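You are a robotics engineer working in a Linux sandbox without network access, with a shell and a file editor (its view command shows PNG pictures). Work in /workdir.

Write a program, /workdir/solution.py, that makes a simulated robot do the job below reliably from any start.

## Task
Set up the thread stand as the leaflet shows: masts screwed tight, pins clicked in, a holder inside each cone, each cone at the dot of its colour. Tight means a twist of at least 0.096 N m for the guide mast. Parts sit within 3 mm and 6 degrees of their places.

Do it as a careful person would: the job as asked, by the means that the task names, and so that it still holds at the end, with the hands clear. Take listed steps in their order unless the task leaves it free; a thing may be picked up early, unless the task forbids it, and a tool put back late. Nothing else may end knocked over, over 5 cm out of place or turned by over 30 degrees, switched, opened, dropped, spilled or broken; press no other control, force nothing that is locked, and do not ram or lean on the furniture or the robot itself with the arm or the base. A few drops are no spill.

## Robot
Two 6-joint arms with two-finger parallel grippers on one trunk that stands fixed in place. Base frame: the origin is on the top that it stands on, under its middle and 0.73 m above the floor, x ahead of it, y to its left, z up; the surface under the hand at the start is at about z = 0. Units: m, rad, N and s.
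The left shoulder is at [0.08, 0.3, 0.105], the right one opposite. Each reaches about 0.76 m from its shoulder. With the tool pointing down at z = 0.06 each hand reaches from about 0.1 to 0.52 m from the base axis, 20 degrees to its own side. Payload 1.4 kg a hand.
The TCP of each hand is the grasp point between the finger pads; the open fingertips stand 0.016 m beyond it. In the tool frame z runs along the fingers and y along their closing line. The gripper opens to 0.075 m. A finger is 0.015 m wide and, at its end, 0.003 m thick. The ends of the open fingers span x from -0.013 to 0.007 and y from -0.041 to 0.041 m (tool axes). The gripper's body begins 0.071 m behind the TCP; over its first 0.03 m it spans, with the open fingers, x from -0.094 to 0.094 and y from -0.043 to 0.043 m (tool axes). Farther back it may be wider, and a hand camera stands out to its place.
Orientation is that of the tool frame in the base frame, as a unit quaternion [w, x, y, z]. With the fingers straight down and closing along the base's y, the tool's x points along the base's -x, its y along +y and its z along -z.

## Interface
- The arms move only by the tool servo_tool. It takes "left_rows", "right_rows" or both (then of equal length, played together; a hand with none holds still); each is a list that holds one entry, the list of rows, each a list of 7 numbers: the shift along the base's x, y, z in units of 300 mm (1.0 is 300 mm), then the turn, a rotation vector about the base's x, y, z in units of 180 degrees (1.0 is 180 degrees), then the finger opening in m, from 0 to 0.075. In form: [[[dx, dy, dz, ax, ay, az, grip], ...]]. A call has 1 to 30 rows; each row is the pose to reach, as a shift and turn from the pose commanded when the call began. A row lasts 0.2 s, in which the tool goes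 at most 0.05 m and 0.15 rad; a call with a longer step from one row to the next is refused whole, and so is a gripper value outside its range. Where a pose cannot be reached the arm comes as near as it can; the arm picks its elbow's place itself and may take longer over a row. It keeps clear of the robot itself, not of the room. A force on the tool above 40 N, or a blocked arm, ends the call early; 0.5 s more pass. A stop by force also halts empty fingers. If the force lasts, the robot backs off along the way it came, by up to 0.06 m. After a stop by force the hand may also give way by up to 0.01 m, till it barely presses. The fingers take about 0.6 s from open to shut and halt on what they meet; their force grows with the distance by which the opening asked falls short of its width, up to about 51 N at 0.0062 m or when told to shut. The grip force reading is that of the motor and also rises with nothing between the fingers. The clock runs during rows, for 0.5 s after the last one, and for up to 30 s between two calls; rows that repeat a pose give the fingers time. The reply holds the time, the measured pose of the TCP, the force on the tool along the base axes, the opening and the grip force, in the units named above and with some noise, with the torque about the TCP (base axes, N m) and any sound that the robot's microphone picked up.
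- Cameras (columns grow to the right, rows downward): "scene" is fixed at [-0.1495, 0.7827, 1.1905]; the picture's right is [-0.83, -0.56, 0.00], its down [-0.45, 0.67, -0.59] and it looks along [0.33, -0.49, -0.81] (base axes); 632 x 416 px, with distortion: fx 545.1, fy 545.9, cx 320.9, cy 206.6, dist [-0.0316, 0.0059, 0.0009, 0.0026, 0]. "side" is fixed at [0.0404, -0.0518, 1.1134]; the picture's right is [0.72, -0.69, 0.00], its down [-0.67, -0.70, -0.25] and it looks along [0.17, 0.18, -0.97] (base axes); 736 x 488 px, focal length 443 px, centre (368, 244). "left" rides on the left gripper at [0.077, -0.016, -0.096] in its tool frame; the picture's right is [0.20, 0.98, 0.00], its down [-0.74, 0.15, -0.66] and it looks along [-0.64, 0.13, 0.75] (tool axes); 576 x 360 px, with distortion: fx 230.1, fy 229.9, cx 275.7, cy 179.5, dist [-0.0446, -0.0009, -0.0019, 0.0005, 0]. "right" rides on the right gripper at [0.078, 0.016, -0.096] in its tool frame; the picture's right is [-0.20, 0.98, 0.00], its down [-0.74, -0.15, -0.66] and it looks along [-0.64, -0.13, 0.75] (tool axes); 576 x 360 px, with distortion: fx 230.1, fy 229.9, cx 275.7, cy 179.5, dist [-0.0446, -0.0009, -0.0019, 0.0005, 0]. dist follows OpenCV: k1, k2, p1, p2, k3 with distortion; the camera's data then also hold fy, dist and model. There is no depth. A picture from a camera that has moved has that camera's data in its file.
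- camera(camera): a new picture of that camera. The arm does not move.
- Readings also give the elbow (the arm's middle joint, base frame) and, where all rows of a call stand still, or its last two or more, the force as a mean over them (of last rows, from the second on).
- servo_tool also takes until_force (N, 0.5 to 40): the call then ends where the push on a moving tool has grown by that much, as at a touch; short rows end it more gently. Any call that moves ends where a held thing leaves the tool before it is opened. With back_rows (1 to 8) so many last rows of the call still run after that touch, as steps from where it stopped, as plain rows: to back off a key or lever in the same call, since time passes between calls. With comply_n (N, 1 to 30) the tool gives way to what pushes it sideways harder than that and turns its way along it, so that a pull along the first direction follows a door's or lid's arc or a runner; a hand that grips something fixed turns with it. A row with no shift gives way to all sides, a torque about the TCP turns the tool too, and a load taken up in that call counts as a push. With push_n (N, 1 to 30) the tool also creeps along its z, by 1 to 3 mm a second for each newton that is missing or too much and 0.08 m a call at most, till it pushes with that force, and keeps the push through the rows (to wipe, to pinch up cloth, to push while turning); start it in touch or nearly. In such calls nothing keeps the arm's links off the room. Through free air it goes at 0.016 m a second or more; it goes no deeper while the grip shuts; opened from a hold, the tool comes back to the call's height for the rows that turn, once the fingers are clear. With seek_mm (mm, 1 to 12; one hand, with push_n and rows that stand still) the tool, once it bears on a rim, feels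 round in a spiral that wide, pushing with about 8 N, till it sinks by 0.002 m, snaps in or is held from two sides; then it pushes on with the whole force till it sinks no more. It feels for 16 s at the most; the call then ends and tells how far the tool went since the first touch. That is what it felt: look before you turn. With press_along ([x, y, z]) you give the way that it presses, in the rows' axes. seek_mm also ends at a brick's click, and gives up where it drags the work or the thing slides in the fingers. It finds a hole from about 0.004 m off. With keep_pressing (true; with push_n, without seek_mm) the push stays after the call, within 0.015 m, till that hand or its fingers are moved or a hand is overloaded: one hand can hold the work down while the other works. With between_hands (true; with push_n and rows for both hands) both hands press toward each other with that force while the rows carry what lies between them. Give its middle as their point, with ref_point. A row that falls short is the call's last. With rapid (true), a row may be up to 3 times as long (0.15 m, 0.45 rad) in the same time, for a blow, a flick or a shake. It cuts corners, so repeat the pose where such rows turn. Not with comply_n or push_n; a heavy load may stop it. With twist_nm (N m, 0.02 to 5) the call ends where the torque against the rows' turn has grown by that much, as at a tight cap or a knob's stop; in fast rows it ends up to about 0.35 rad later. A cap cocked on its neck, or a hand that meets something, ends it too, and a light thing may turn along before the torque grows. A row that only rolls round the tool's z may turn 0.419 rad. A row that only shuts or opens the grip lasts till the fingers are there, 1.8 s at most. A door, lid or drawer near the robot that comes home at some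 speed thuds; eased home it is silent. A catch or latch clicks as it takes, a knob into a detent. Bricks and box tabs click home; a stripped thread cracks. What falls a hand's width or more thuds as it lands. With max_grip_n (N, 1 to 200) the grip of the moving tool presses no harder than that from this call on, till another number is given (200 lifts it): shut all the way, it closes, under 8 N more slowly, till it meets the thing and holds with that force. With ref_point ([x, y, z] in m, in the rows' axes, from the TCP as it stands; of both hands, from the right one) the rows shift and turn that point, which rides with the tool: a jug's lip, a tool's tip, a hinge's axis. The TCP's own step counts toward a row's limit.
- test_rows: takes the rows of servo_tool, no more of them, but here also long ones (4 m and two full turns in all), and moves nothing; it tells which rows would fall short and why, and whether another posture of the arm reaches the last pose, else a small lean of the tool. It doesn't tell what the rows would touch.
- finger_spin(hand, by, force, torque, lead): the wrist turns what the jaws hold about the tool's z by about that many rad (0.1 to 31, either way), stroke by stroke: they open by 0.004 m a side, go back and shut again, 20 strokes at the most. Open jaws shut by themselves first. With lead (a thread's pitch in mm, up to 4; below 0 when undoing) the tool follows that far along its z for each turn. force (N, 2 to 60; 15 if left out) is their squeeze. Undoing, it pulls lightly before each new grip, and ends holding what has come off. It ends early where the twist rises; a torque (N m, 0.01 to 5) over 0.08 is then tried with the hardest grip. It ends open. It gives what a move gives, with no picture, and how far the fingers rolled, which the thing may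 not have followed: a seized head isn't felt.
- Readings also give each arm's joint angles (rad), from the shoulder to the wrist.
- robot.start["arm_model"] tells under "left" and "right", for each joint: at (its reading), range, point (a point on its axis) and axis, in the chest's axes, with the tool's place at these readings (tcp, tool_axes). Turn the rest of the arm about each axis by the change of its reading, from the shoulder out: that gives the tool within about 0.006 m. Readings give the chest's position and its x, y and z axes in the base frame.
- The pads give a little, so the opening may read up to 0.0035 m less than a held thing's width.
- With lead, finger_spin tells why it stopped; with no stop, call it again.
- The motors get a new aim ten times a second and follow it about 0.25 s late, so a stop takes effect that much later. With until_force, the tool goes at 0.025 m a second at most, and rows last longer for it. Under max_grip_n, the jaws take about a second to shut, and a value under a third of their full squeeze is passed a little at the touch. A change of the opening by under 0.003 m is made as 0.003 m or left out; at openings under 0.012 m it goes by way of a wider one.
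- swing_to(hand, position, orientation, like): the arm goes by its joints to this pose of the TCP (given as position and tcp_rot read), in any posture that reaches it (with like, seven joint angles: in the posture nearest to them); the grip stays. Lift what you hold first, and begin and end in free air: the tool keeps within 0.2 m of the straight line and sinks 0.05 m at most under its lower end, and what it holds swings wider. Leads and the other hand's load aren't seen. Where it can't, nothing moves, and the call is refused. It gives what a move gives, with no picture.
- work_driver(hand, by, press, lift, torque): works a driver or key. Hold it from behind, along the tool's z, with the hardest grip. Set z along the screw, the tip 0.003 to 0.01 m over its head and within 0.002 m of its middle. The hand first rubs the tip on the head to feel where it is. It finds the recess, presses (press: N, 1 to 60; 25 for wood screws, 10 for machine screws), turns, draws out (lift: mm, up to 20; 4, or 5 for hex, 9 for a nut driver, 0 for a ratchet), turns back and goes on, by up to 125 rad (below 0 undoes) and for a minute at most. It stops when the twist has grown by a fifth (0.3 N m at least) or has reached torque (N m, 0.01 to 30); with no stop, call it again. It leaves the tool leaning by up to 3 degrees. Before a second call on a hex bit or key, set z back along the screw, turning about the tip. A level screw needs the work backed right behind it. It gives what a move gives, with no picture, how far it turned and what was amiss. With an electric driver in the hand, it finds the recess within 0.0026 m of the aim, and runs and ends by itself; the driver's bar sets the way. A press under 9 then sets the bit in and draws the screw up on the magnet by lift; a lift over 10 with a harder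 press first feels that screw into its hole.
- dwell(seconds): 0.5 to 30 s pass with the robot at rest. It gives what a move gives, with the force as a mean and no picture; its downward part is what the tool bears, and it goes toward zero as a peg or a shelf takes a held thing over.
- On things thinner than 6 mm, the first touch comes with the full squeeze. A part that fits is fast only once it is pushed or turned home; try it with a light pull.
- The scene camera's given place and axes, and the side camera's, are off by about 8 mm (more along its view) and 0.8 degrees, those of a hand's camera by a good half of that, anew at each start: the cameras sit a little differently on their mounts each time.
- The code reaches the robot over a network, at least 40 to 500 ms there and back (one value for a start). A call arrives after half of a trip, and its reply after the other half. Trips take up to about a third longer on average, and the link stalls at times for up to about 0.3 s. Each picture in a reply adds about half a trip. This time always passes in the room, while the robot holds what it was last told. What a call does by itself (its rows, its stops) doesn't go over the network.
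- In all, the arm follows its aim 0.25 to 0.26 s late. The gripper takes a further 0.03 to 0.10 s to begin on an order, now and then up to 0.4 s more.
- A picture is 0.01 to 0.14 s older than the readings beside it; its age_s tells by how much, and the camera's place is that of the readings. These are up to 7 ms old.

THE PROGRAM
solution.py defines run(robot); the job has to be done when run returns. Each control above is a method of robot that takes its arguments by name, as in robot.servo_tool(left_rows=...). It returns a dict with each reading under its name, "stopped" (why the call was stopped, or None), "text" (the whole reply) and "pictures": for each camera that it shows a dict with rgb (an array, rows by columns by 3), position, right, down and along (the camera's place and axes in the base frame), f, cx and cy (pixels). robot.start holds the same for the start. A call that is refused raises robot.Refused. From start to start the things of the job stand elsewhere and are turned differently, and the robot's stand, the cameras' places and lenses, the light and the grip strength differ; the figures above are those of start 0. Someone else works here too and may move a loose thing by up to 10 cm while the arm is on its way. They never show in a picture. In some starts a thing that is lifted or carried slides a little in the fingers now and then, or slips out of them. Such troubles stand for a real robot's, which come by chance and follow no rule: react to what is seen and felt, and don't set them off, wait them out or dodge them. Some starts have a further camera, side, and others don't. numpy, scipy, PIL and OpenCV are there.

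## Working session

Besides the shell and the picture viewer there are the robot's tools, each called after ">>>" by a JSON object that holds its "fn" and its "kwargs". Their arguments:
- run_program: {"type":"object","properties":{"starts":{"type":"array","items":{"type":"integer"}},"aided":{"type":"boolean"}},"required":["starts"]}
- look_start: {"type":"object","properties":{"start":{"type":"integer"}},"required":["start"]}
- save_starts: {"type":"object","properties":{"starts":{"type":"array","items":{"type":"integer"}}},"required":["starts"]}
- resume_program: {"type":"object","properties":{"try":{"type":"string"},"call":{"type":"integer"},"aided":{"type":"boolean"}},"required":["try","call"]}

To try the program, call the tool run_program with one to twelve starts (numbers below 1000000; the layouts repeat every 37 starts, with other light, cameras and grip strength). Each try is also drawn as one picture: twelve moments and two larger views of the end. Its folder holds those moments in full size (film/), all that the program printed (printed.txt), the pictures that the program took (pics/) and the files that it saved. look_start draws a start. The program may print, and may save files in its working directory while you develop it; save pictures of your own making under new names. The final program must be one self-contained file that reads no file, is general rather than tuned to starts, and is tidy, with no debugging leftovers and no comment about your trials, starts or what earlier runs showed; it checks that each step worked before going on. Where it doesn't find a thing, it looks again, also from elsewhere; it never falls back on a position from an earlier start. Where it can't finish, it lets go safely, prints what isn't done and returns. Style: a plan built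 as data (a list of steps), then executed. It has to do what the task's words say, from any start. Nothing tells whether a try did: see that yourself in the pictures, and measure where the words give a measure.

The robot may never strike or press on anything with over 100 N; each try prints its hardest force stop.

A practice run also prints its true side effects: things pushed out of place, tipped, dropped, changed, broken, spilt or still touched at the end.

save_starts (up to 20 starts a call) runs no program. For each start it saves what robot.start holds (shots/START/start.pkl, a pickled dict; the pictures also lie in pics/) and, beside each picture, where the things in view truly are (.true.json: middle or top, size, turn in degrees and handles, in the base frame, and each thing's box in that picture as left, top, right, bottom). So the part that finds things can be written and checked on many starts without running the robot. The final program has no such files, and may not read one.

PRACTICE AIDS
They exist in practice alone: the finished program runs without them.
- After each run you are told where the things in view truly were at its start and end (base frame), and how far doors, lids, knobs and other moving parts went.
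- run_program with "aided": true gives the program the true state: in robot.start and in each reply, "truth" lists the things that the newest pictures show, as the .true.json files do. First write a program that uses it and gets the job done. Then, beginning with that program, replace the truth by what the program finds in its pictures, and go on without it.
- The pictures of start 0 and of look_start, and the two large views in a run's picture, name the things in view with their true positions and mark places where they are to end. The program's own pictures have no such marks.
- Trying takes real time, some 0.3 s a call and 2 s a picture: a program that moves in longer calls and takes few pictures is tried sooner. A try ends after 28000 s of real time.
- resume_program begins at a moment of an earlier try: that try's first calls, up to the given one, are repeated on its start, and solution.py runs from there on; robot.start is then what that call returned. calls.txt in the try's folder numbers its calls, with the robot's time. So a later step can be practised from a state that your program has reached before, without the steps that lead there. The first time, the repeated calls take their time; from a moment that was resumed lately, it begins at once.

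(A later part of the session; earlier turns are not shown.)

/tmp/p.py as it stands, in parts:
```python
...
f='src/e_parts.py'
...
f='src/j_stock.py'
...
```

>>> {"fn": "run_program", "kwargs": {"starts": [272,276,277,283,284,286,291,292,294,295,268,274]}}

```text
start 272: the program ran to its end; ended at 1722 s after 825 calls; force stops 0; side effects: none; picture: runs/041_start272/film.png
truly, at the start (base frame, m): thread stand base middle [0.29, 0.09, 0.025], turned -90.0 degrees; cone holder middle [0.255, -0.165, 0.023], turned -173.0 degrees; thread cone middle [0.514, 0.374, 0.052], turned 93.0 degrees; cone holder middle [0.104, -0.131, 0.014], turned -89.0 degrees; thread cone middle [0.224, 0.438, 0.052], turned -92.0 degrees; cone holder middle [0.192, -0.283, 0.023], turned -11.0 degrees; thread cone middle [0.269, 0.325, 0.052], turned 127.0 degrees; cone holder middle [0.319, -0.177, 0.023], turned 103.0 degrees; thread cone middle [0.501, 0.501, 0.052], turned -137.0 degrees; cone holder middle [0.347, -0.233, 0.023], turned 146.0 degrees; thread cone middle [0.35, 0.405, 0.052], turned -90.0 degrees; thread guide bar middle [0.41, 0.09, 0.021], turned -90.0 degrees; spool pin middle [0.44, -0.135, 0.043], turned -90.0 degrees; spool pin middle [0.44, -0.18, 0.043], turned -90.0 degrees; spool pin middle [0.44, -0.225, 0.043], turned -90.0 degrees; spool pin middle [0.44, -0.27, 0.043], turned -90.0 degrees
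truly, at the end (base frame, m): thread stand base middle [0.29, 0.09, 0.025], turned -90.0 degrees; cone holder middle [0.278, 0.226, 0.041], turned -88.0 degrees; thread cone middle [0.278, 0.224, 0.07], turned 123.0 degrees; cone holder middle [0.278, 0.158, 0.041], turned 169.0 degrees; thread cone middle [0.277, 0.159, 0.07], turned 135.0 degrees; cone holder middle [0.278, -0.045, 0.041], turned 170.0 degrees; thread cone middle [0.277, 0.092, 0.07], turned 24.0 degrees; cone holder middle [0.278, 0.091, 0.041], turned 133.0 degrees; thread cone middle [0.277, 0.023, 0.07], turned 118.0 degrees; cone holder middle [0.278, 0.022, 0.041], turned -151.0 degrees; thread cone middle [0.278, -0.047, 0.07], turned -133.0 degrees; thread guide bar middle [0.333, 0.09, 0.166], turned -90.0 degrees; spool pin middle [0.279, 0.226, 0.049], turned 1.0 degrees; spool pin middle [0.278, 0.158, 0.049], turned -86.0 degrees; spool pin middle [0.278, 0.09, 0.05], turned -73.0 degrees; spool pin middle [0.278, 0.022, 0.049], turned -133.0 degrees
put a holder on its pin (1 of 5): something is no longer where it was
The thread stand is set up.

start 276: the program ran to its end; ended at 2109 s after 871 calls; force stops 0; side effects: none; picture: runs/041_start276/film.png
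truly, at the start (base frame, m): thread stand base middle [0.24, 0.09, 0.025], turned -90.0 degrees; cone holder middle [0.105, -0.15, 0.014], turned 91.0 degrees; thread cone middle [0.44, 0.317, 0.052], turned -149.0 degrees; cone holder middle [0.205, -0.221, 0.023], turned 24.0 degrees; thread cone middle [0.145, 0.482, 0.052], turned 45.0 degrees; cone holder middle [0.153, -0.241, 0.023], turned -147.0 degrees; thread cone middle [0.219, 0.373, 0.052], turned -96.0 degrees; cone holder middle [0.28, -0.19, 0.023], turned -90.0 degrees; thread cone middle [0.429, 0.493, 0.052], turned 63.0 degrees; cone holder middle [0.253, -0.278, 0.023], turned -146.0 degrees; thread cone middle [0.296, 0.42, 0.052], turned 17.0 degrees; thread guide bar middle [0.36, 0.09, 0.021], turned -90.0 degrees; spool pin middle [0.39, -0.135, 0.043], turned -90.0 degrees; spool pin middle [0.39, -0.18, 0.043], turned -90.0 degrees; spool pin middle [0.39, -0.225, 0.043], turned -90.0 degrees; spool pin middle [0.39, -0.27, 0.043], turned -90.0 degrees
truly, at the end (base frame, m): thread stand base middle [0.24, 0.09, 0.025], turned -90.0 degrees; cone holder middle [0.228, 0.226, 0.041], turned -14.0 degrees; thread cone middle [0.229, 0.226, 0.07], turned -147.0 degrees; cone holder middle [0.228, 0.09, 0.041], turned 102.0 degrees; thread cone middle [0.229, 0.158, 0.07], turned -119.0 degrees; cone holder middle [0.228, 0.021, 0.041], turned 16.0 degrees; thread cone middle [0.227, 0.09, 0.07], turned -106.0 degrees; cone holder middle [0.228, 0.158, 0.041], turned -74.0 degrees; thread cone middle [0.229, 0.021, 0.07], turned 12.0 degrees; cone holder middle [0.228, -0.047, 0.041], turned 6.0 degrees; thread cone middle [0.227, -0.046, 0.07], turned 62.0 degrees; thread guide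 bar middle [0.282, 0.089, 0.166], turned -90.0 degrees; spool pin middle [0.229, 0.158, 0.049], turned -105.0 degrees; spool pin middle [0.228, 0.09, 0.049], turned -90.0 degrees; spool pin middle [0.228, 0.022, 0.049], turned -75.0 degrees; spool pin middle [0.228, -0.046, 0.049], turned -44.0 degrees
put a cone at its dot (2 of 5): the cone has slipped out of the fingers
put a cone at its dot (3 of 5): the cone has slipped out of the fingers
The thread stand is set up.

start 277: the program ran to its end; ended at 1601 s after 820 calls; force stops 0; side effects: none; picture: runs/041_start277/film.png
truly, at the start (base frame, m): thread stand base middle [0.24, 0.14, 0.025], turned -90.0 degrees; cone holder middle [0.074, -0.071, 0.014], turned -75.0 degrees; thread cone middle [0.427, 0.426, 0.052], turned -59.0 degrees; cone holder middle [0.175, -0.204, 0.023], turned 90.0 degrees; thread cone middle [0.144, 0.545, 0.052], turned -66.0 degrees; cone holder middle [0.144, -0.258, 0.023], turned 30.0 degrees; thread cone middle [0.192, 0.426, 0.052], turned -11.0 degrees; cone holder middle [0.277, -0.12, 0.023], turned -120.0 degrees; thread cone middle [0.412, 0.579, 0.052], turned -13.0 degrees; cone holder middle [0.282, -0.238, 0.023], turned -118.0 degrees; thread cone middle [0.326, 0.449, 0.052], turned -86.0 degrees; thread guide bar middle [0.36, 0.14, 0.021], turned -90.0 degrees; spool pin middle [0.39, -0.085, 0.043], turned -90.0 degrees; spool pin middle [0.39, -0.13, 0.043], turned -90.0 degrees; spool pin middle [0.39, -0.175, 0.043], turned -90.0 degrees; spool pin middle [0.39, -0.22, 0.043], turned -90.0 degrees
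truly, at the end (base frame, m): thread stand base middle [0.24, 0.14, 0.025], turned -90.0 degrees; cone holder middle [0.228, 0.276, 0.041], turned 179.0 degrees; thread cone middle [0.227, 0.275, 0.07], turned -31.0 degrees; cone holder middle [0.228, 0.141, 0.041], turned 106.0 degrees; thread cone middle [0.229, 0.209, 0.07], turned 158.0 degrees; cone holder middle [0.228, 0.005, 0.041], turned -142.0 degrees; thread cone middle [0.228, 0.143, 0.07], turned -102.0 degrees; cone holder middle [0.228, 0.209, 0.041], turned -91.0 degrees; thread cone middle [0.228, 0.074, 0.07], turned -134.0 degrees; cone holder middle [0.228, 0.073, 0.041], turned -59.0 degrees; thread cone middle [0.229, 0.005, 0.07], turned -41.0 degrees; thread guide bar middle [0.283, 0.141, 0.166], turned -90.0 degrees; spool pin middle [0.229, 0.276, 0.049], turned 31.0 degrees; spool pin middle [0.228, 0.208, 0.049], turned -90.0 degrees; spool pin middle [0.228, 0.14, 0.049], turned -90.0 degrees; spool pin middle [0.228, 0.072, 0.049], turned -76.0 degrees
put a cone at its dot (1 of 5): the cone stands off its middle
The thread stand is set up.

start 283: the program ran to its end; ended at 1857 s after 780 calls; force stops 0; side effects: none; picture: runs/041_start283/film.png
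truly, at the start (base frame, m): thread stand base middle [0.29, -0.11, 0.025], turned -90.0 degrees; cone holder middle [0.195, -0.399, 0.023], turned -140.0 degrees; thread cone middle [0.453, 0.131, 0.052], turned 93.0 degrees; cone holder middle [0.24, -0.425, 0.023], turned -90.0 degrees; thread cone middle [0.119, 0.119, 0.043], turned -112.0 degrees; cone holder middle [0.078, -0.449, 0.014], turned -97.0 degrees; thread cone middle [0.241, 0.154, 0.052], turned 176.0 degrees; cone holder middle [0.33, -0.39, 0.023], turned -90.0 degrees; thread cone middle [0.425, 0.224, 0.052], turned 64.0 degrees; cone holder middle [0.31, -0.435, 0.023], turned 20.0 degrees; thread cone middle [0.324, 0.191, 0.052], turned -132.0 degrees; thread guide bar middle [0.41, -0.11, 0.021], turned -90.0 degrees; spool pin middle [0.44, -0.335, 0.043], turned -90.0 degrees; spool pin middle [0.44, -0.38, 0.043], turned -90.0 degrees; spool pin middle [0.44, -0.425, 0.043], turned -90.0 degrees; spool pin middle [0.44, -0.47, 0.043], turned -90.0 degrees
truly, at the end (base frame, m): thread stand base middle [0.29, -0.11, 0.025], turned -90.0 degrees; cone holder middle [0.278, -0.042, 0.041], turned 128.0 degrees; thread cone middle [0.277, 0.026, 0.07], turned 122.0 degrees; cone holder middle [0.279, -0.109, 0.041], turned 88.0 degrees; thread cone middle [0.279, -0.042, 0.07], turned -144.0 degrees; cone holder middle [0.278, -0.245, 0.041], turned 127.0 degrees; thread cone middle [0.279, -0.109, 0.07], turned 160.0 degrees; cone holder middle [0.279, 0.026, 0.041], turned -165.0 degrees; thread cone middle [0.278, -0.175, 0.07], turned 32.0 degrees; cone holder middle [0.278, -0.177, 0.041], turned 45.0 degrees; thread cone middle [0.278, -0.247, 0.07], turned 151.0 degrees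; thread guide bar middle [0.333, -0.109, 0.166], turned -90.0 degrees; spool pin middle [0.279, 0.026, 0.049], turned -18.0 degrees; spool pin middle [0.279, -0.042, 0.049], turned 118.0 degrees; guide mast middle [0.332, -0.26, 0.102], turned -152.0 degrees; folded toddler sweatshirt middle [0.274, 0.6, 0.038], turned -89.0 degrees
The thread stand is set up.

start 284: the program ran to its end; ended at 1775 s after 816 calls; force stops 0; side effects: none; picture: runs/041_start284/film.png
truly, at the start (base frame, m): thread stand base middle [0.29, 0.14, 0.025], turned -90.0 degrees; cone holder middle [0.169, -0.124, 0.014], turned 179.0 degrees; thread cone middle [0.474, 0.416, 0.052], turned -116.0 degrees; cone holder middle [0.204, -0.186, 0.023], turned 176.0 degrees; thread cone middle [0.219, 0.516, 0.052], turned -41.0 degrees; cone holder middle [0.254, -0.209, 0.023], turned 176.0 degrees; thread cone middle [0.256, 0.422, 0.052], turned 15.0 degrees; cone holder middle [0.352, -0.107, 0.023], turned -103.0 degrees; thread cone middle [0.417, 0.559, 0.052], turned -50.0 degrees; cone holder middle [0.316, -0.244, 0.023], turned 173.0 degrees; thread cone middle [0.35, 0.455, 0.052], turned -90.0 degrees; thread guide bar middle [0.41, 0.14, 0.021], turned -90.0 degrees; spool pin middle [0.44, -0.085, 0.043], turned -90.0 degrees; spool pin middle [0.44, -0.13, 0.043], turned -90.0 degrees; spool pin middle [0.44, -0.175, 0.043], turned -90.0 degrees; spool pin middle [0.44, -0.22, 0.043], turned -90.0 degrees
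truly, at the end (base frame, m): thread stand base middle [0.29, 0.14, 0.025], turned -90.0 degrees; cone holder middle [0.278, 0.209, 0.041], turned -1.0 degrees; thread cone middle [0.278, 0.276, 0.07], turned -101.0 degrees; cone holder middle [0.278, 0.14, 0.041], turned -139.0 degrees; thread cone middle [0.279, 0.208, 0.07], turned -161.0 degrees; cone holder middle [0.278, 0.072, 0.041], turned -138.0 degrees; thread cone middle [0.277, 0.141, 0.07], turned -91.0 degrees; cone holder middle [0.278, 0.276, 0.041], turned -179.0 degrees; thread cone middle [0.278, 0.073, 0.07], turned -157.0 degrees; cone holder middle [0.278, 0.004, 0.041], turned -59.0 degrees; thread cone middle [0.28, 0.005, 0.07], turned -166.0 degrees; thread guide bar middle [0.332, 0.14, 0.166], turned -90.0 degrees; spool pin middle [0.278, 0.276, 0.049], turned 0.0 degrees; spool pin middle [0.278, 0.208, 0.049], turned -90.0 degrees; spool pin middle [0.278, 0.14, 0.049], turned -105.0 degrees; spool pin middle [0.278, 0.072, 0.049], turned -86.0 degrees
find the base plate and the parts: the left hand's camera does not find the base plate
put a holder on its pin (5 of 5): something is no longer where it was
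The thread stand is set up.

start 286: the program ran to its end; ended at 1822 s after 847 calls; force stops 0; side effects: none; picture: runs/041_start286/film.png
truly, at the start (base frame, m): thread stand base middle [0.285, 0.078, 0.025], turned -90.0 degrees; cone holder middle [0.108, -0.187, 0.014], turned 19.0 degrees; thread cone middle [0.477, 0.351, 0.052], turned -98.0 degrees; cone holder middle [0.2, -0.242, 0.023], turned -164.0 degrees; thread cone middle [0.212, 0.429, 0.052], turned 146.0 degrees; cone holder middle [0.201, -0.295, 0.023], turned 38.0 degrees; thread cone middle [0.294, 0.317, 0.052], turned -82.0 degrees; cone holder middle [0.325, -0.202, 0.023], turned -90.0 degrees; thread cone middle [0.495, 0.447, 0.052], turned 8.0 degrees; cone holder middle [0.312, -0.301, 0.023], turned -62.0 degrees; thread cone middle [0.362, 0.4, 0.052], turned 44.0 degrees; thread guide bar middle [0.405, 0.078, 0.021], turned -90.0 degrees; spool pin middle [0.435, -0.147, 0.043], turned -90.0 degrees; spool pin middle [0.435, -0.192, 0.043], turned -90.0 degrees; spool pin middle [0.435, -0.237, 0.043], turned -90.0 degrees; spool pin middle [0.435, -0.282, 0.043], turned -90.0 degrees
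truly, at the end (base frame, m): thread stand base middle [0.285, 0.078, 0.025], turned -90.0 degrees; cone holder middle [0.273, 0.146, 0.041], turned -82.0 degrees; thread cone middle [0.273, 0.212, 0.07], turned -83.0 degrees; cone holder middle [0.273, 0.078, 0.041], turned -77.0 degrees; thread cone middle [0.272, 0.147, 0.07], turned -5.0 degrees; cone holder middle [0.273, 0.01, 0.041], turned -129.0 degrees; thread cone middle [0.272, 0.079, 0.07], turned 127.0 degrees; cone holder middle [0.274, 0.214, 0.041], turned -19.0 degrees; thread cone middle [0.271, 0.01, 0.07], turned -96.0 degrees; cone holder middle [0.273, -0.058, 0.041], turned 70.0 degrees; thread cone middle [0.272, -0.058, 0.07], turned 103.0 degrees; thread guide bar middle [0.328, 0.078, 0.166], turned -90.0 degrees; spool pin middle [0.273, 0.214, 0.049], turned -1.0 degrees; spool pin middle [0.273, 0.146, 0.049], turned -95.0 degrees; spool pin middle [0.273, 0.078, 0.049], turned -76.0 degrees; spool pin middle [0.273, 0.01, 0.049], turned -136.0 degrees
put a cone at its dot (1 of 5): the cone stands off its middle
The thread stand is set up.

start 291: the program ran to its end; ended at 1721 s after 761 calls; force stops 0; side effects: none; picture: runs/041_start291/film.png
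truly, at the start (base frame, m): thread stand base middle [0.292, 0.091, 0.025], turned -90.0 degrees; cone holder middle [0.12, -0.151, 0.014], turned 13.0 degrees; thread cone middle [0.411, 0.325, 0.052], turned 119.0 degrees; cone holder middle [0.21, -0.24, 0.023], turned 138.0 degrees; thread cone middle [0.121, 0.511, 0.02], turned -86.0 degrees; cone holder middle [0.208, -0.305, 0.023], turned 124.0 degrees; thread cone middle [0.246, 0.357, 0.052], turned 19.0 degrees; cone holder middle [0.332, -0.158, 0.023], turned 159.0 degrees; thread cone middle [0.456, 0.442, 0.052], turned 161.0 degrees; cone holder middle [0.35, -0.288, 0.023], turned -97.0 degrees; thread cone middle [0.323, 0.416, 0.052], turned 21.0 degrees; thread guide bar middle [0.412, 0.091, 0.021], turned -90.0 degrees; spool pin middle [0.443, -0.134, 0.043], turned -90.0 degrees; spool pin middle [0.443, -0.179, 0.043], turned -90.0 degrees; spool pin middle [0.443, -0.224, 0.043], turned -90.0 degrees; spool pin middle [0.443, -0.269, 0.043], turned -90.0 degrees
truly, at the end (base frame, m): thread stand base middle [0.293, 0.091, 0.025], turned -90.0 degrees; cone holder middle [0.282, 0.158, 0.041], turned 93.0 degrees; thread cone middle [0.282, 0.227, 0.07], turned 150.0 degrees; thread cone middle [0.283, 0.158, 0.07], turned 41.0 degrees; cone holder middle [0.281, -0.046, 0.041], turned -99.0 degrees; thread cone middle [0.28, 0.091, 0.07], turned -100.0 degrees; cone holder middle [0.282, 0.227, 0.041], turned -141.0 degrees; thread cone middle [0.281, 0.023, 0.07], turned 86.0 degrees; cone holder middle [0.28, 0.023, 0.041], turned 158.0 degrees; thread cone middle [0.281, -0.045, 0.07], turned -53.0 degrees; thread guide bar middle [0.335, 0.091, 0.166], turned -90.0 degrees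; spool pin middle [0.281, 0.227, 0.049], turned -1.0 degrees; spool pin middle [0.281, 0.023, 0.049], turned -134.0 degrees; spool pin middle [0.281, -0.045, 0.049], turned -45.0 degrees; guide mast middle [0.335, 0.241, 0.102], turned -44.0 degrees; guide mast middle [0.335, -0.059, 0.102], turned -133.0 degrees
put a holder on its pin (5 of 5): something is no longer where it was
The thread stand is set up.

start 292: the program ran to its end; ended at 1673 s after 795 calls; force stops 0; side effects: none; picture: runs/041_start292/film.png
truly, at the start (base frame, m): thread stand base middle [0.29, 0.09, 0.025], turned -90.0 degrees; cone holder middle [0.192, -0.192, 0.023], turned 130.0 degrees; thread cone middle [0.456, 0.351, 0.052], turned -170.0 degrees; cone holder middle [0.084, -0.147, 0.014], turned 145.0 degrees; thread cone middle [0.215, 0.594, 0.02], turned -5.0 degrees; cone holder middle [0.196, -0.298, 0.023], turned 90.0 degrees; thread cone middle [0.279, 0.399, 0.052], turned 112.0 degrees; cone holder middle [0.302, -0.208, 0.023], turned -59.0 degrees; thread cone middle [0.441, 0.453, 0.052], turned -25.0 degrees; cone holder middle [0.33, -0.26, 0.023], turned -90.0 degrees; thread cone middle [0.355, 0.427, 0.052], turned -92.0 degrees; thread guide bar middle [0.41, 0.09, 0.021], turned -90.0 degrees; spool pin middle [0.44, -0.135, 0.043], turned -90.0 degrees; spool pin middle [0.44, -0.18, 0.043], turned -90.0 degrees; spool pin middle [0.44, -0.225, 0.043], turned -90.0 degrees; spool pin middle [0.44, -0.27, 0.043], turned -90.0 degrees
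truly, at the end (base frame, m): thread stand base middle [0.291, 0.09, 0.025], turned -90.0 degrees; cone holder middle [0.28, 0.158, 0.041], turned 172.0 degrees; thread cone middle [0.279, 0.226, 0.07], turned -171.0 degrees; cone holder middle [0.28, 0.226, 0.041], turned -140.0 degrees; thread cone middle [0.281, 0.159, 0.07], turned -138.0 degrees; cone holder middle [0.278, -0.045, 0.041], turned -92.0 degrees; thread cone middle [0.28, 0.092, 0.07], turned 5.0 degrees; cone holder middle [0.279, 0.091, 0.041], turned -47.0 degrees; thread cone middle [0.279, 0.024, 0.07], turned -132.0 degrees; cone holder middle [0.278, 0.023, 0.041], turned 161.0 degrees; thread cone middle [0.278, -0.047, 0.07], turned -139.0 degrees; thread guide bar middle [0.333, 0.091, 0.166], turned -90.0 degrees; spool pin middle [0.28, 0.226, 0.049], turned -1.0 degrees; spool pin middle [0.279, 0.158, 0.049], turned -92.0 degrees; spool pin middle [0.279, 0.09, 0.049], turned -78.0 degrees; spool pin middle [0.279, 0.022, 0.049], turned -136.0 degrees
The thread stand is set up.

start 294: the program ran to its end; ended at 2157 s after 940 calls; force stops 0; side effects: none; picture: runs/041_start294/film.png
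truly, at the start (base frame, m): thread stand base middle [0.298, 0.082, 0.025], turned -100.0 degrees; cone holder middle [0.245, -0.14, 0.023], turned 107.0 degrees; thread cone middle [0.452, 0.335, 0.052], turned -86.0 degrees; cone holder middle [0.1, -0.127, 0.014], turned -95.0 degrees; thread cone middle [0.23, 0.6, 0.02], turned 2.0 degrees; cone holder middle [0.221, -0.336, 0.023], turned -104.0 degrees; thread cone middle [0.27, 0.316, 0.052], turned -55.0 degrees; cone holder middle [0.33, -0.19, 0.023], turned -90.0 degrees; thread cone middle [0.468, 0.504, 0.052], turned -52.0 degrees; cone holder middle [0.317, -0.246, 0.023], turned -85.0 degrees; thread cone middle [0.345, 0.381, 0.052], turned 20.0 degrees; thread guide bar middle [0.41, 0.09, 0.021], turned -90.0 degrees; spool pin middle [0.44, -0.135, 0.043], turned -90.0 degrees; spool pin middle [0.44, -0.18, 0.043], turned -90.0 degrees; spool pin middle [0.44, -0.225, 0.043], turned -90.0 degrees; spool pin middle [0.44, -0.27, 0.043], turned -90.0 degrees
truly, at the end (base frame, m): thread stand base middle [0.298, 0.082, 0.025], turned -100.0 degrees; cone holder middle [0.311, 0.219, 0.041], turned -176.0 degrees; thread cone middle [0.312, 0.22, 0.07], turned -97.0 degrees; cone holder middle [0.299, 0.152, 0.041], turned 155.0 degrees; thread cone middle [0.299, 0.152, 0.07], turned -148.0 degrees; cone holder middle [0.263, -0.049, 0.041], turned -23.0 degrees; thread cone middle [0.285, 0.086, 0.07], turned 173.0 degrees; cone holder middle [0.286, 0.085, 0.041], turned -40.0 degrees; thread cone middle [0.275, 0.02, 0.07], turned -167.0 degrees; cone holder middle [0.275, 0.018, 0.041], turned 114.0 degrees; thread cone middle [0.264, -0.048, 0.07], turned 84.0 degrees; thread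 guide bar middle [0.34, 0.076, 0.166], turned -100.0 degrees; spool pin middle [0.311, 0.218, 0.049], turned -11.0 degrees; spool pin middle [0.299, 0.151, 0.049], turned -101.0 degrees; spool pin middle [0.287, 0.085, 0.049], turned -85.0 degrees; spool pin middle [0.263, -0.049, 0.049], turned -70.0 degrees
put a holder on its pin (4 of 5): something is no longer where it was
put the guide bar on the masts (1 of 1): the guide bar is not down on both pegs
put the guide bar on the masts (1 of 1): the guide bar is not down on both pegs
The thread stand is set up.

start 295: the program ran to its end; ended at 1762 s after 836 calls; force stops 0; side effects: none; picture: runs/041_start295/film.png
truly, at the start (base frame, m): thread stand base middle [0.266, 0.052, 0.025], turned -74.0 degrees; cone holder middle [0.191, -0.195, 0.023], turned 142.0 degrees; thread cone middle [0.499, 0.355, 0.052], turned -169.0 degrees; cone holder middle [0.251, -0.211, 0.023], turned 139.0 degrees; thread cone middle [0.142, 0.459, 0.043], turned 53.0 degrees; cone holder middle [0.203, -0.278, 0.023], turned -46.0 degrees; thread cone middle [0.265, 0.335, 0.052], turned -90.0 degrees; cone holder middle [0.311, -0.208, 0.023], turned -28.0 degrees; thread cone middle [0.398, 0.476, 0.052], turned 125.0 degrees; cone holder middle [0.304, -0.279, 0.023], turned 167.0 degrees; thread cone middle [0.337, 0.372, 0.052], turned 122.0 degrees; thread guide bar middle [0.41, 0.09, 0.021], turned -90.0 degrees; spool pin middle [0.44, -0.135, 0.043], turned -90.0 degrees; spool pin middle [0.44, -0.18, 0.043], turned -90.0 degrees; spool pin middle [0.44, -0.225, 0.043], turned -90.0 degrees; spool pin middle [0.44, -0.27, 0.043], turned -90.0 degrees
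truly, at the end (base frame, m): thread stand base middle [0.266, 0.052, 0.025], turned -74.0 degrees; cone holder middle [0.218, 0.18, 0.041], turned -157.0 degrees; thread cone middle [0.22, 0.18, 0.07], turned -123.0 degrees; cone holder middle [0.236, 0.115, 0.041], turned -145.0 degrees; thread cone middle [0.235, 0.116, 0.07], turned -112.0 degrees; cone holder middle [0.291, -0.082, 0.041], turned 134.0 degrees; thread cone middle [0.253, 0.051, 0.07], turned 164.0 degrees; cone holder middle [0.254, 0.05, 0.041], turned 2.0 degrees; thread cone middle [0.272, -0.017, 0.07], turned 51.0 degrees; cone holder middle [0.273, -0.016, 0.041], turned -147.0 degrees; thread cone middle [0.291, -0.083, 0.07], turned 77.0 degrees; thread guide bar middle [0.307, 0.064, 0.166], turned -74.0 degrees; spool pin middle [0.218, 0.18, 0.049], turned -134.0 degrees; spool pin middle [0.236, 0.115, 0.049], turned -75.0 degrees; spool pin middle [0.255, 0.049, 0.049], turned -119.0 degrees; spool pin middle [0.273, -0.016, 0.049], turned -119.0 degrees
put the guide bar on the masts (1 of 1): the guide bar does not find its seat
The thread stand is set up.

start 268: the program ran to its end; ended at 1700 s after 884 calls; force stops 0; side effects: none; picture: runs/041_start268/film.png
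truly, at the start (base frame, m): thread stand base middle [0.201, 0.067, 0.025], turned -89.0 degrees; cone holder middle [0.104, -0.19, 0.011], turned -62.0 degrees; thread cone middle [0.401, 0.386, 0.052], turned 53.0 degrees; cone holder middle [0.176, -0.257, 0.023], turned 15.0 degrees; thread cone middle [0.112, 0.458, 0.047], turned -8.0 degrees; cone holder middle [0.204, -0.326, 0.023], turned -169.0 degrees; thread cone middle [0.204, 0.38, 0.052], turned -63.0 degrees; cone holder middle [0.301, -0.169, 0.023], turned 91.0 degrees; thread cone middle [0.384, 0.475, 0.052], turned -90.0 degrees; cone holder middle [0.277, -0.251, 0.023], turned -130.0 degrees; thread cone middle [0.303, 0.437, 0.052], turned -150.0 degrees; thread guide bar middle [0.358, 0.085, 0.021], turned -90.0 degrees; spool pin middle [0.387, -0.14, 0.043], turned -90.0 degrees; spool pin middle [0.386, -0.185, 0.043], turned -90.0 degrees; spool pin middle [0.386, -0.23, 0.043], turned -90.0 degrees; spool pin middle [0.386, -0.275, 0.043], turned -90.0 degrees
truly, at the end (base frame, m): thread stand base middle [0.201, 0.068, 0.025], turned -90.0 degrees; cone holder middle [0.189, 0.136, 0.041], turned -178.0 degrees; thread cone middle [0.187, 0.202, 0.07], turned 39.0 degrees; cone holder middle [0.189, 0.068, 0.041], turned 108.0 degrees; thread cone middle [0.188, 0.137, 0.07], turned 159.0 degrees; cone holder middle [0.19, -0.068, 0.041], turned 12.0 degrees; thread cone middle [0.189, 0.07, 0.07], turned 149.0 degrees; cone holder middle [0.188, 0.203, 0.041], turned -165.0 degrees; thread cone middle [0.189, 0.001, 0.07], turned 151.0 degrees; cone holder middle [0.189, 0.0, 0.041], turned -23.0 degrees; thread cone middle [0.191, -0.069, 0.07], turned 136.0 degrees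; thread guide bar middle [0.243, 0.069, 0.166], turned -89.0 degrees; spool pin middle [0.188, 0.204, 0.049], turned 0.0 degrees; spool pin middle [0.189, 0.136, 0.049], turned -30.0 degrees; spool pin middle [0.189, 0.068, 0.049], turned -75.0 degrees; spool pin middle [0.19, 0.0, 0.049], turned -74.0 degrees
The thread stand is set up.

start 274: the program ran to its end; ended at 1611 s after 821 calls; force stops 0; side effects: none; picture: runs/041_start274/film.png
truly, at the start (base frame, m): thread stand base middle [0.28, 0.019, 0.025], turned -88.0 degrees; cone holder middle [0.156, -0.229, 0.011], turned 101.0 degrees; thread cone middle [0.434, 0.339, 0.052], turned 164.0 degrees; cone holder middle [0.236, -0.284, 0.023], turned 99.0 degrees; thread cone middle [0.19, 0.512, 0.02], turned -174.0 degrees; cone holder middle [0.255, -0.381, 0.023], turned -71.0 degrees; thread cone middle [0.222, 0.268, 0.052], turned 140.0 degrees; cone holder middle [0.339, -0.223, 0.023], turned 24.0 degrees; thread cone middle [0.449, 0.427, 0.052], turned 123.0 degrees; cone holder middle [0.321, -0.276, 0.023], turned 21.0 degrees; thread cone middle [0.317, 0.37, 0.052], turned 18.0 degrees; thread guide bar middle [0.4, 0.023, 0.021], turned -88.0 degrees; spool pin middle [0.436, -0.201, 0.043], turned -88.0 degrees; spool pin middle [0.437, -0.246, 0.043], turned -88.0 degrees; spool pin middle [0.439, -0.291, 0.043], turned -88.0 degrees; spool pin middle [0.44, -0.336, 0.043], turned -88.0 degrees
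truly, at the end (base frame, m): thread stand base middle [0.281, 0.019, 0.025], turned -88.0 degrees; cone holder middle [0.267, 0.087, 0.041], turned -11.0 degrees; thread cone middle [0.264, 0.154, 0.07], turned 165.0 degrees; cone holder middle [0.27, -0.049, 0.041], turned 101.0 degrees; thread cone middle [0.268, 0.087, 0.07], turned 20.0 degrees; cone holder middle [0.273, -0.117, 0.041], turned 96.0 degrees; thread cone middle [0.268, 0.02, 0.07], turned 37.0 degrees; cone holder middle [0.265, 0.154, 0.041], turned -38.0 degrees; thread cone middle [0.269, -0.049, 0.07], turned 19.0 degrees; cone holder middle [0.269, 0.019, 0.041], turned -98.0 degrees; thread cone middle [0.273, -0.116, 0.07], turned 5.0 degrees; thread guide bar middle [0.323, 0.021, 0.166], turned -88.0 degrees; spool pin middle [0.265, 0.155, 0.049], turned -72.0 degrees; spool pin middle [0.267, 0.087, 0.049], turned -27.0 degrees; spool pin middle [0.27, -0.049, 0.049], turned -132.0 degrees; guide mast middle [0.319, 0.17, 0.102], turned -42.0 degrees
The thread stand is set up.
```

```bash
cd /workdir
cat > tmp/a_.py <<'E'
import glob,cv2,numpy as np
ims=[]
for run in sorted(glob.glob('/workdir/runs/041_*')):
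    fs=sorted(glob.glob(run+'/pics/*.png'),key=lambda f:int(f.split('/')[-1].split('_')[0]))[-3:]
    def score(f):
        h=cv2.cvtColor(cv2.imread(f),cv2.COLOR_BGR2HSV); s=h[...,1]>70; H=h[...,0]
        return min((s&(H>a)&(H<b)).sum() for a,b in((22,32),(45,80),(100,122),(128,165)))
    im=cv2.imread(max(fs,key=score))[:270]; im=cv2.resize(im,None,fx=.8,fy=.8,interpolation=cv2.INTER_AREA)
    cv2.putText(im,run[-3:],(5,20),0,.7,(0,255,255),2); ims.append(cv2.resize(im,(460,216)))
cv2.imwrite('/workdir/tmp/m.png',np.vstack([np.hstack(ims[i:i+3]) for i in range(0,12,3)]))
E
cd tmp; python3 a_.py
```

```text
(no output)
```

View /workdir/tmp/m.png

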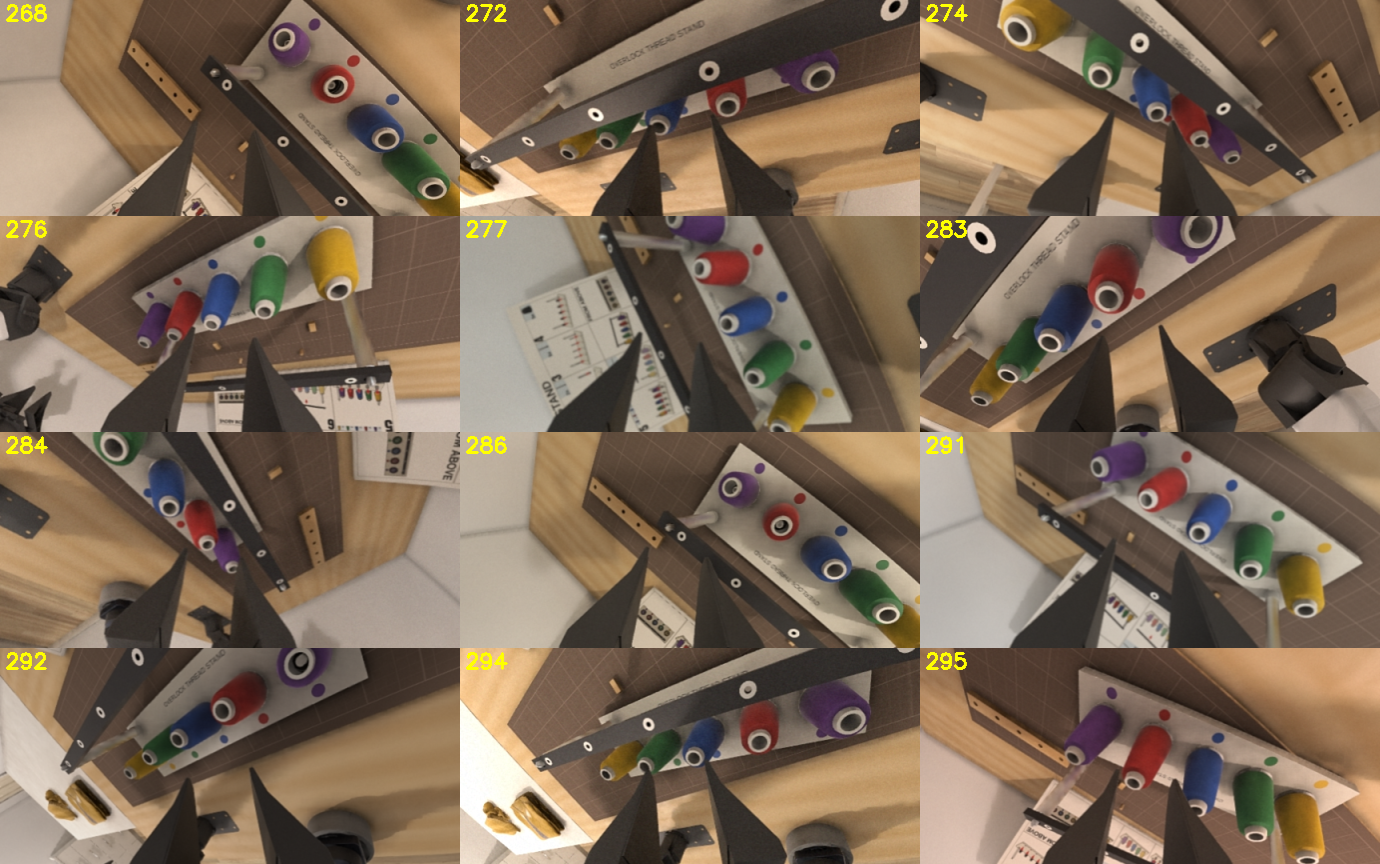

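```bash
cd /workdir; sed -n '/^class Eyes/,$p' src/d_model.py; grep -n "    def " src/d_model.py | head -40; sed -n '/    def fit(self, view/,/    def /p' src/d_model.py; cat runs/041_start277/pics/$(ls runs/041_start277/pics | grep json | tail -1)
```

```text
class Eyes:
    """Takes in the pictures of the hands' cameras and keeps the locator true."""

    def __init__(self, start):
        self.lenses = {hand: View(start["pictures"][hand]) for hand in HANDS}
        self.locator = Locator({hand: inverse(read_pose(start, hand)) @ self.lenses[hand].pose for hand in HANDS})
        self.dot_colours = None
        self.whites = {}

    def hide_near(self, view, hand, hulls):
        """Leave out bodies that ride with the hand."""
        tool = view.pose @ inverse(self.locator.mount(hand))
        for hull in hulls:
            view.hide_hull(carry(tool, hull), 4 if hand in self.whites else 8)

    def lens(self, hand, opening):
        """A view from the origin that tells which way the hand's camera can see."""
        lens = self.lenses[hand]
        lens.pose, lens.depth[12:-12, 12:-12] = np.eye(4), 9
        self.hide_near(lens, hand, hand_hulls(opening))
        return lens

    def take_in(self, view, hand, stance, spheres, held=()):
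        """Give the view its true pose, and tell whether that could be done.

        spheres: what may stand in the way. held: hulls of what the hand holds, in the tool's frame.
        """
        locator = self.locator
        locator.arrive(hand, stance.q)
        locator.loosen_plate(0.1 * MM, 0.0005)
        view.pose = locator.camera(hand, stance)
        view.plate_seen = view.plate_met = view.mat_seen = view.mat_met = 0
        self.hide_near(view, hand, hand_hulls(stance.opening))
        view.hide_behind(spheres)
        view.depth_to_held = view.depth.copy()
        self.hide_near(view, hand, held)
        view.white = self.whites.get(hand, view.white)
        if locator.doubt(hand, stance) > 0.012:
            self.find_plate(view, hand, stance, anew=not self.whites)
        if locator.doubt(hand, stance) > 0.025 or not (hand in self.whites or view.plate_met):
            return False
        if hand not in self.whites:
            self.learn_colours(view, hand)
        self.align(view, hand, stance, fingers=not held and stance.opening > 0.06)
        return True

    def learn_colours(self, view, hand):
        """Take the plate for white; if it is too bright for the camera, the mat round it tells what white is."""
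        def colours(image, points):
            points = carry(self.locator.plate, points)
            return sample(image, view.project(points[view.sees(points)]))

        plate = colours(view.raw, lattice(span(0.05, 0.005), span(0.17, 0.005), [0]))
        white = np.median(plate[plate.sum(1) >= np.median(plate.sum(1))], 0)
        if white.max() > 250:
            mat = rectangle_marks(PLATE_HALF + 0.025, 0.005, MAT_TOP - PLATE_TOP).points
            tint = np.median(colours(view.raw, mat), 0)
            white = tint / MAT_TINT * (white * MAT_TINT / tint).max()
        view.white = self.whites[hand] = white
        if self.dot_colours is None:
            spots = sample(view.rgb, view.project(carry(self.locator.plate, DOTS)))
            grounds = [np.median(colours(view.rgb, middle + 0.0095 * circle(16)), 0) for middle in DOTS]
            self.dot_colours = chroma(np.log(spots / grounds))

    def align(self, view, hand, stance, fingers):
        """Fit the locator to the lines in a picture. If they don't agree, try what else may be the case."""
        locator = self.locator

        def fit(*wide, plate=True):
            def measure(reach):
                if plate:
                    yield locator.plate_edges(view, reach)
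                if locator.mat is not None:
                    yield locator.mat_lines(view, reach)
                if fingers:
                    yield locator.fingertips(view, hand, stance, np.clip(reach * 1.5, 3, 11))

            locator.fit(view, hand, stance, measure, (*wide, 7, 5, 3, 2.5))

        def arm_astray():
            locator.loosen_arm(hand)
            fit(*() if self.find_plate(view, hand, stance, anew=False) else (15, 11))

        def plate_shifted():
            locator.loosen_plate(0.015, 0.03)
            self.find_plate(view, hand, stance, anew=False)
            fit(15, 11)

        def plate_moved():
            fit(plate=False)
            if view.mat_met > max(60, 0.6 * view.mat_seen):
                self.find_plate(view, hand, stance, anew=True)
            fit()

        before, outcomes = locator.remember(), []
        if locator.mat is None:
            locator.mat = level_pose(*match_grid(view, locator.plate), MAT_TOP)
            fit()
            if view.mat_met < max(40, 0.5 * view.mat_seen):
                locator.recall(before)
                fit()
            return
        for suppose, handicap in ((fit, 0), (arm_astray, 0.3), (plate_shifted, 0.5), (plate_moved, 0.5)):
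            locator.recall(before)
            view.pose = locator.camera(hand, stance)
            suppose()
            counts = view.plate_met, view.plate_seen, view.mat_met, view.mat_seen
            merit = (view.plate_met + view.mat_met - 40 * handicap) / (1 + handicap)
            outcomes.append((merit, locator.remember(), counts))
            agrees = view.plate_met >= 0.4 * view.plate_seen - 6 and view.mat_met >= 0.5 * view.mat_seen - 6
            if agrees or handicap and view.plate_seen < 100:
                break
        _, memory, counts = max(outcomes, key=lambda outcome: outcome[0])
        view.plate_met, view.plate_seen, view.mat_met, view.mat_seen = counts
        locator.recall(memory)
        view.pose = locator.camera(hand, stance)

    def find_plate(self, view, hand, stance, anew):
        """Look for the plate all over the picture, fit to it and tell whether it is found. anew: it may be anywhere."""
        locator = self.locator
        match = match_plate(view, self.dot_colours)
        if match is None:
            return False
        place, points, pixels = match
        before = locator.remember()
        if anew:
            locator.restart_plate(place)

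        def spots(reach):
            for normal in np.eye(2):
                true = carry(locator.plate, points)
                yield "plate", true, np.tile(normal, (len(true), 1)), (pixels - view.project(true)) @ normal, 3.0

        locator.fit(view, hand, stance, spots, (200, 50, 20))
        locator.fit(view, hand, stance, lambda reach: [locator.plate_edges(view, reach)], (5, 3))
        if view.plate_met < max(40, 0.4 * view.plate_seen):
            locator.recall(before)
            view.pose, view.plate_met = locator.camera(hand, stance), 0
        return view.plate_met > 0


28:    def __add__(self, other):
32:    def where(self, keep):
35:    def at(self, pose):
137:    def __init__(self, mounts):
150:    def __getitem__(self, key):
154:    def plate(self):
158:    def stand(self):
161:    def base(self, hand):
166:    def links(self, hand, joints):
169:    def floor(self, points):
174:    def restart_plate(self, place):
181:    def remember(self):
184:    def recall(self, memory):
187:    def loosen_plate(self, shift, angle):
190:    def loosen_arm(self, hand):
194:    def nearness(self, hand, q):
197:    def causes(self, hand, stance):
202:    def joint_error(self, hand, stance):
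205:    def true_joints(self, hand, stance):
208:    def mount(self, hand):
211:    def camera(self, hand, stance):
214:    def arrive(self, hand, q):
223:    def levers(self, hand, stance):
239:    def doubt(self, hand, stance):
244:    def centre_mat(self, views):
256:    def behind_plate(self, view, points):
260:    def fit(self, view, hand, stance, measure, reaches):
286:    def plate_edges(self, view, reach):
298:    def mat_lines(self, view, reach):
310:    def fingertips(self, view, hand, stance, reach):
385:    def best_phase(values):
399:    def __init__(self, start):
405:    def hide_near(self, view, hand, hulls):
411:    def lens(self, hand, opening):
418:    def take_in(self, view, hand, stance, spheres, held=()):
442:    def learn_colours(self, view, hand):
444:        def colours(image, points):
460:    def align(self, view, hand, stance, fingers):
464:        def fit(*wide, plate=True):
465:            def measure(reach):
    def fit(self, view, hand, stance, measure, reaches):
        """Correct the state by what measure(reach) finds in the picture.

        It yields a body, points of it, their normals in the picture, the offsets in pixels
        at which they are found, and the spread of those.
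        """
        before = self.state.copy()
        for reach in reaches:
            view.pose = self.camera(hand, stance)
            levers = self.levers(hand, stance)
            slopes, misses, spreads = [np.zeros((0, len(before)))], [[]], [[]]
            for body, points, normals, offsets, spread in measure(reach):
                pull = view.gradient(points, normals)
                slopes.append(-np.c_[pull, np.cross(points - view.eye, pull)] @ levers[body])
                misses.append(offsets)
                spreads.append(np.full(len(points), spread))
            slope, miss, spread = np.concatenate(slopes), np.concatenate(misses), np.concatenate(spreads)
            total = miss + slope @ (self.state - before)
            for scale in (0.5, 0.25, 0.15):
                weight = 1 / (1 + (miss / (scale * reach)) ** 2) ** 2 / spread ** 2
                cover = np.linalg.solve(np.eye(len(before)) + self.cover @ (slope.T * weight) @ slope, self.cover)
                self.state = before + cover @ (slope.T @ (weight * total))
                miss = total - slope @ (self.state - before)
        self.cover = (cover + cover.T) / 2
        view.pose = self.camera(hand, stance)

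    def plate_edges(self, view, reach):
{"position": [0.1221, -0.0033, 0.2854], "right": [-0.4098, 0.8616, 0.2996], "down": [0.6688, 0.0605, 0.7411], "along": [0.6203, 0.504, -0.601], "f": 230.1, "cx": 275.7, "cy": 179.5, "fy": 229.9, "dist": [-0.0446, -0.0009, -0.0019, 0.0005, 0], "model": "radial", "age_s": 0.11}
```

>>> {"fn": "save_starts", "kwargs": {"starts": [272,276,277,283,284,286,291,292,294,295,268,274]}}

```text
shots/272: start.pkl, pics/000_scene.true.json, pics/000_right.true.json, pics/000_left.true.json, pics/000_side.true.json
shots/276: start.pkl, pics/000_scene.true.json, pics/000_right.true.json, pics/000_left.true.json, pics/000_side.true.json
shots/277: start.pkl, pics/000_scene.true.json, pics/000_right.true.json, pics/000_left.true.json, pics/000_side.true.json
shots/283: start.pkl, pics/000_scene.true.json, pics/000_right.true.json, pics/000_left.true.json, pics/000_side.true.json
shots/284: start.pkl, pics/000_scene.true.json, pics/000_right.true.json, pics/000_left.true.json, pics/000_side.true.json
shots/286: start.pkl, pics/000_scene.true.json, pics/000_right.true.json, pics/000_left.true.json, pics/000_side.true.json
shots/291: start.pkl, pics/000_scene.true.json, pics/000_right.true.json, pics/000_left.true.json, pics/000_side.true.json
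shots/292: start.pkl, pics/000_scene.true.json, pics/000_right.true.json, pics/000_left.true.json, pics/000_side.true.json
shots/294: start.pkl, pics/000_scene.true.json, pics/000_right.true.json, pics/000_left.true.json, pics/000_side.true.json
shots/295: start.pkl, pics/000_scene.true.json, pics/000_right.true.json, pics/000_left.true.json, pics/000_side.true.json
shots/268: start.pkl, pics/000_scene.true.json, pics/000_right.true.json, pics/000_left.true.json, pics/000_side.true.json
shots/274: start.pkl, pics/000_scene.true.json, pics/000_right.true.json, pics/000_left.true.json, pics/000_side.true.json
```

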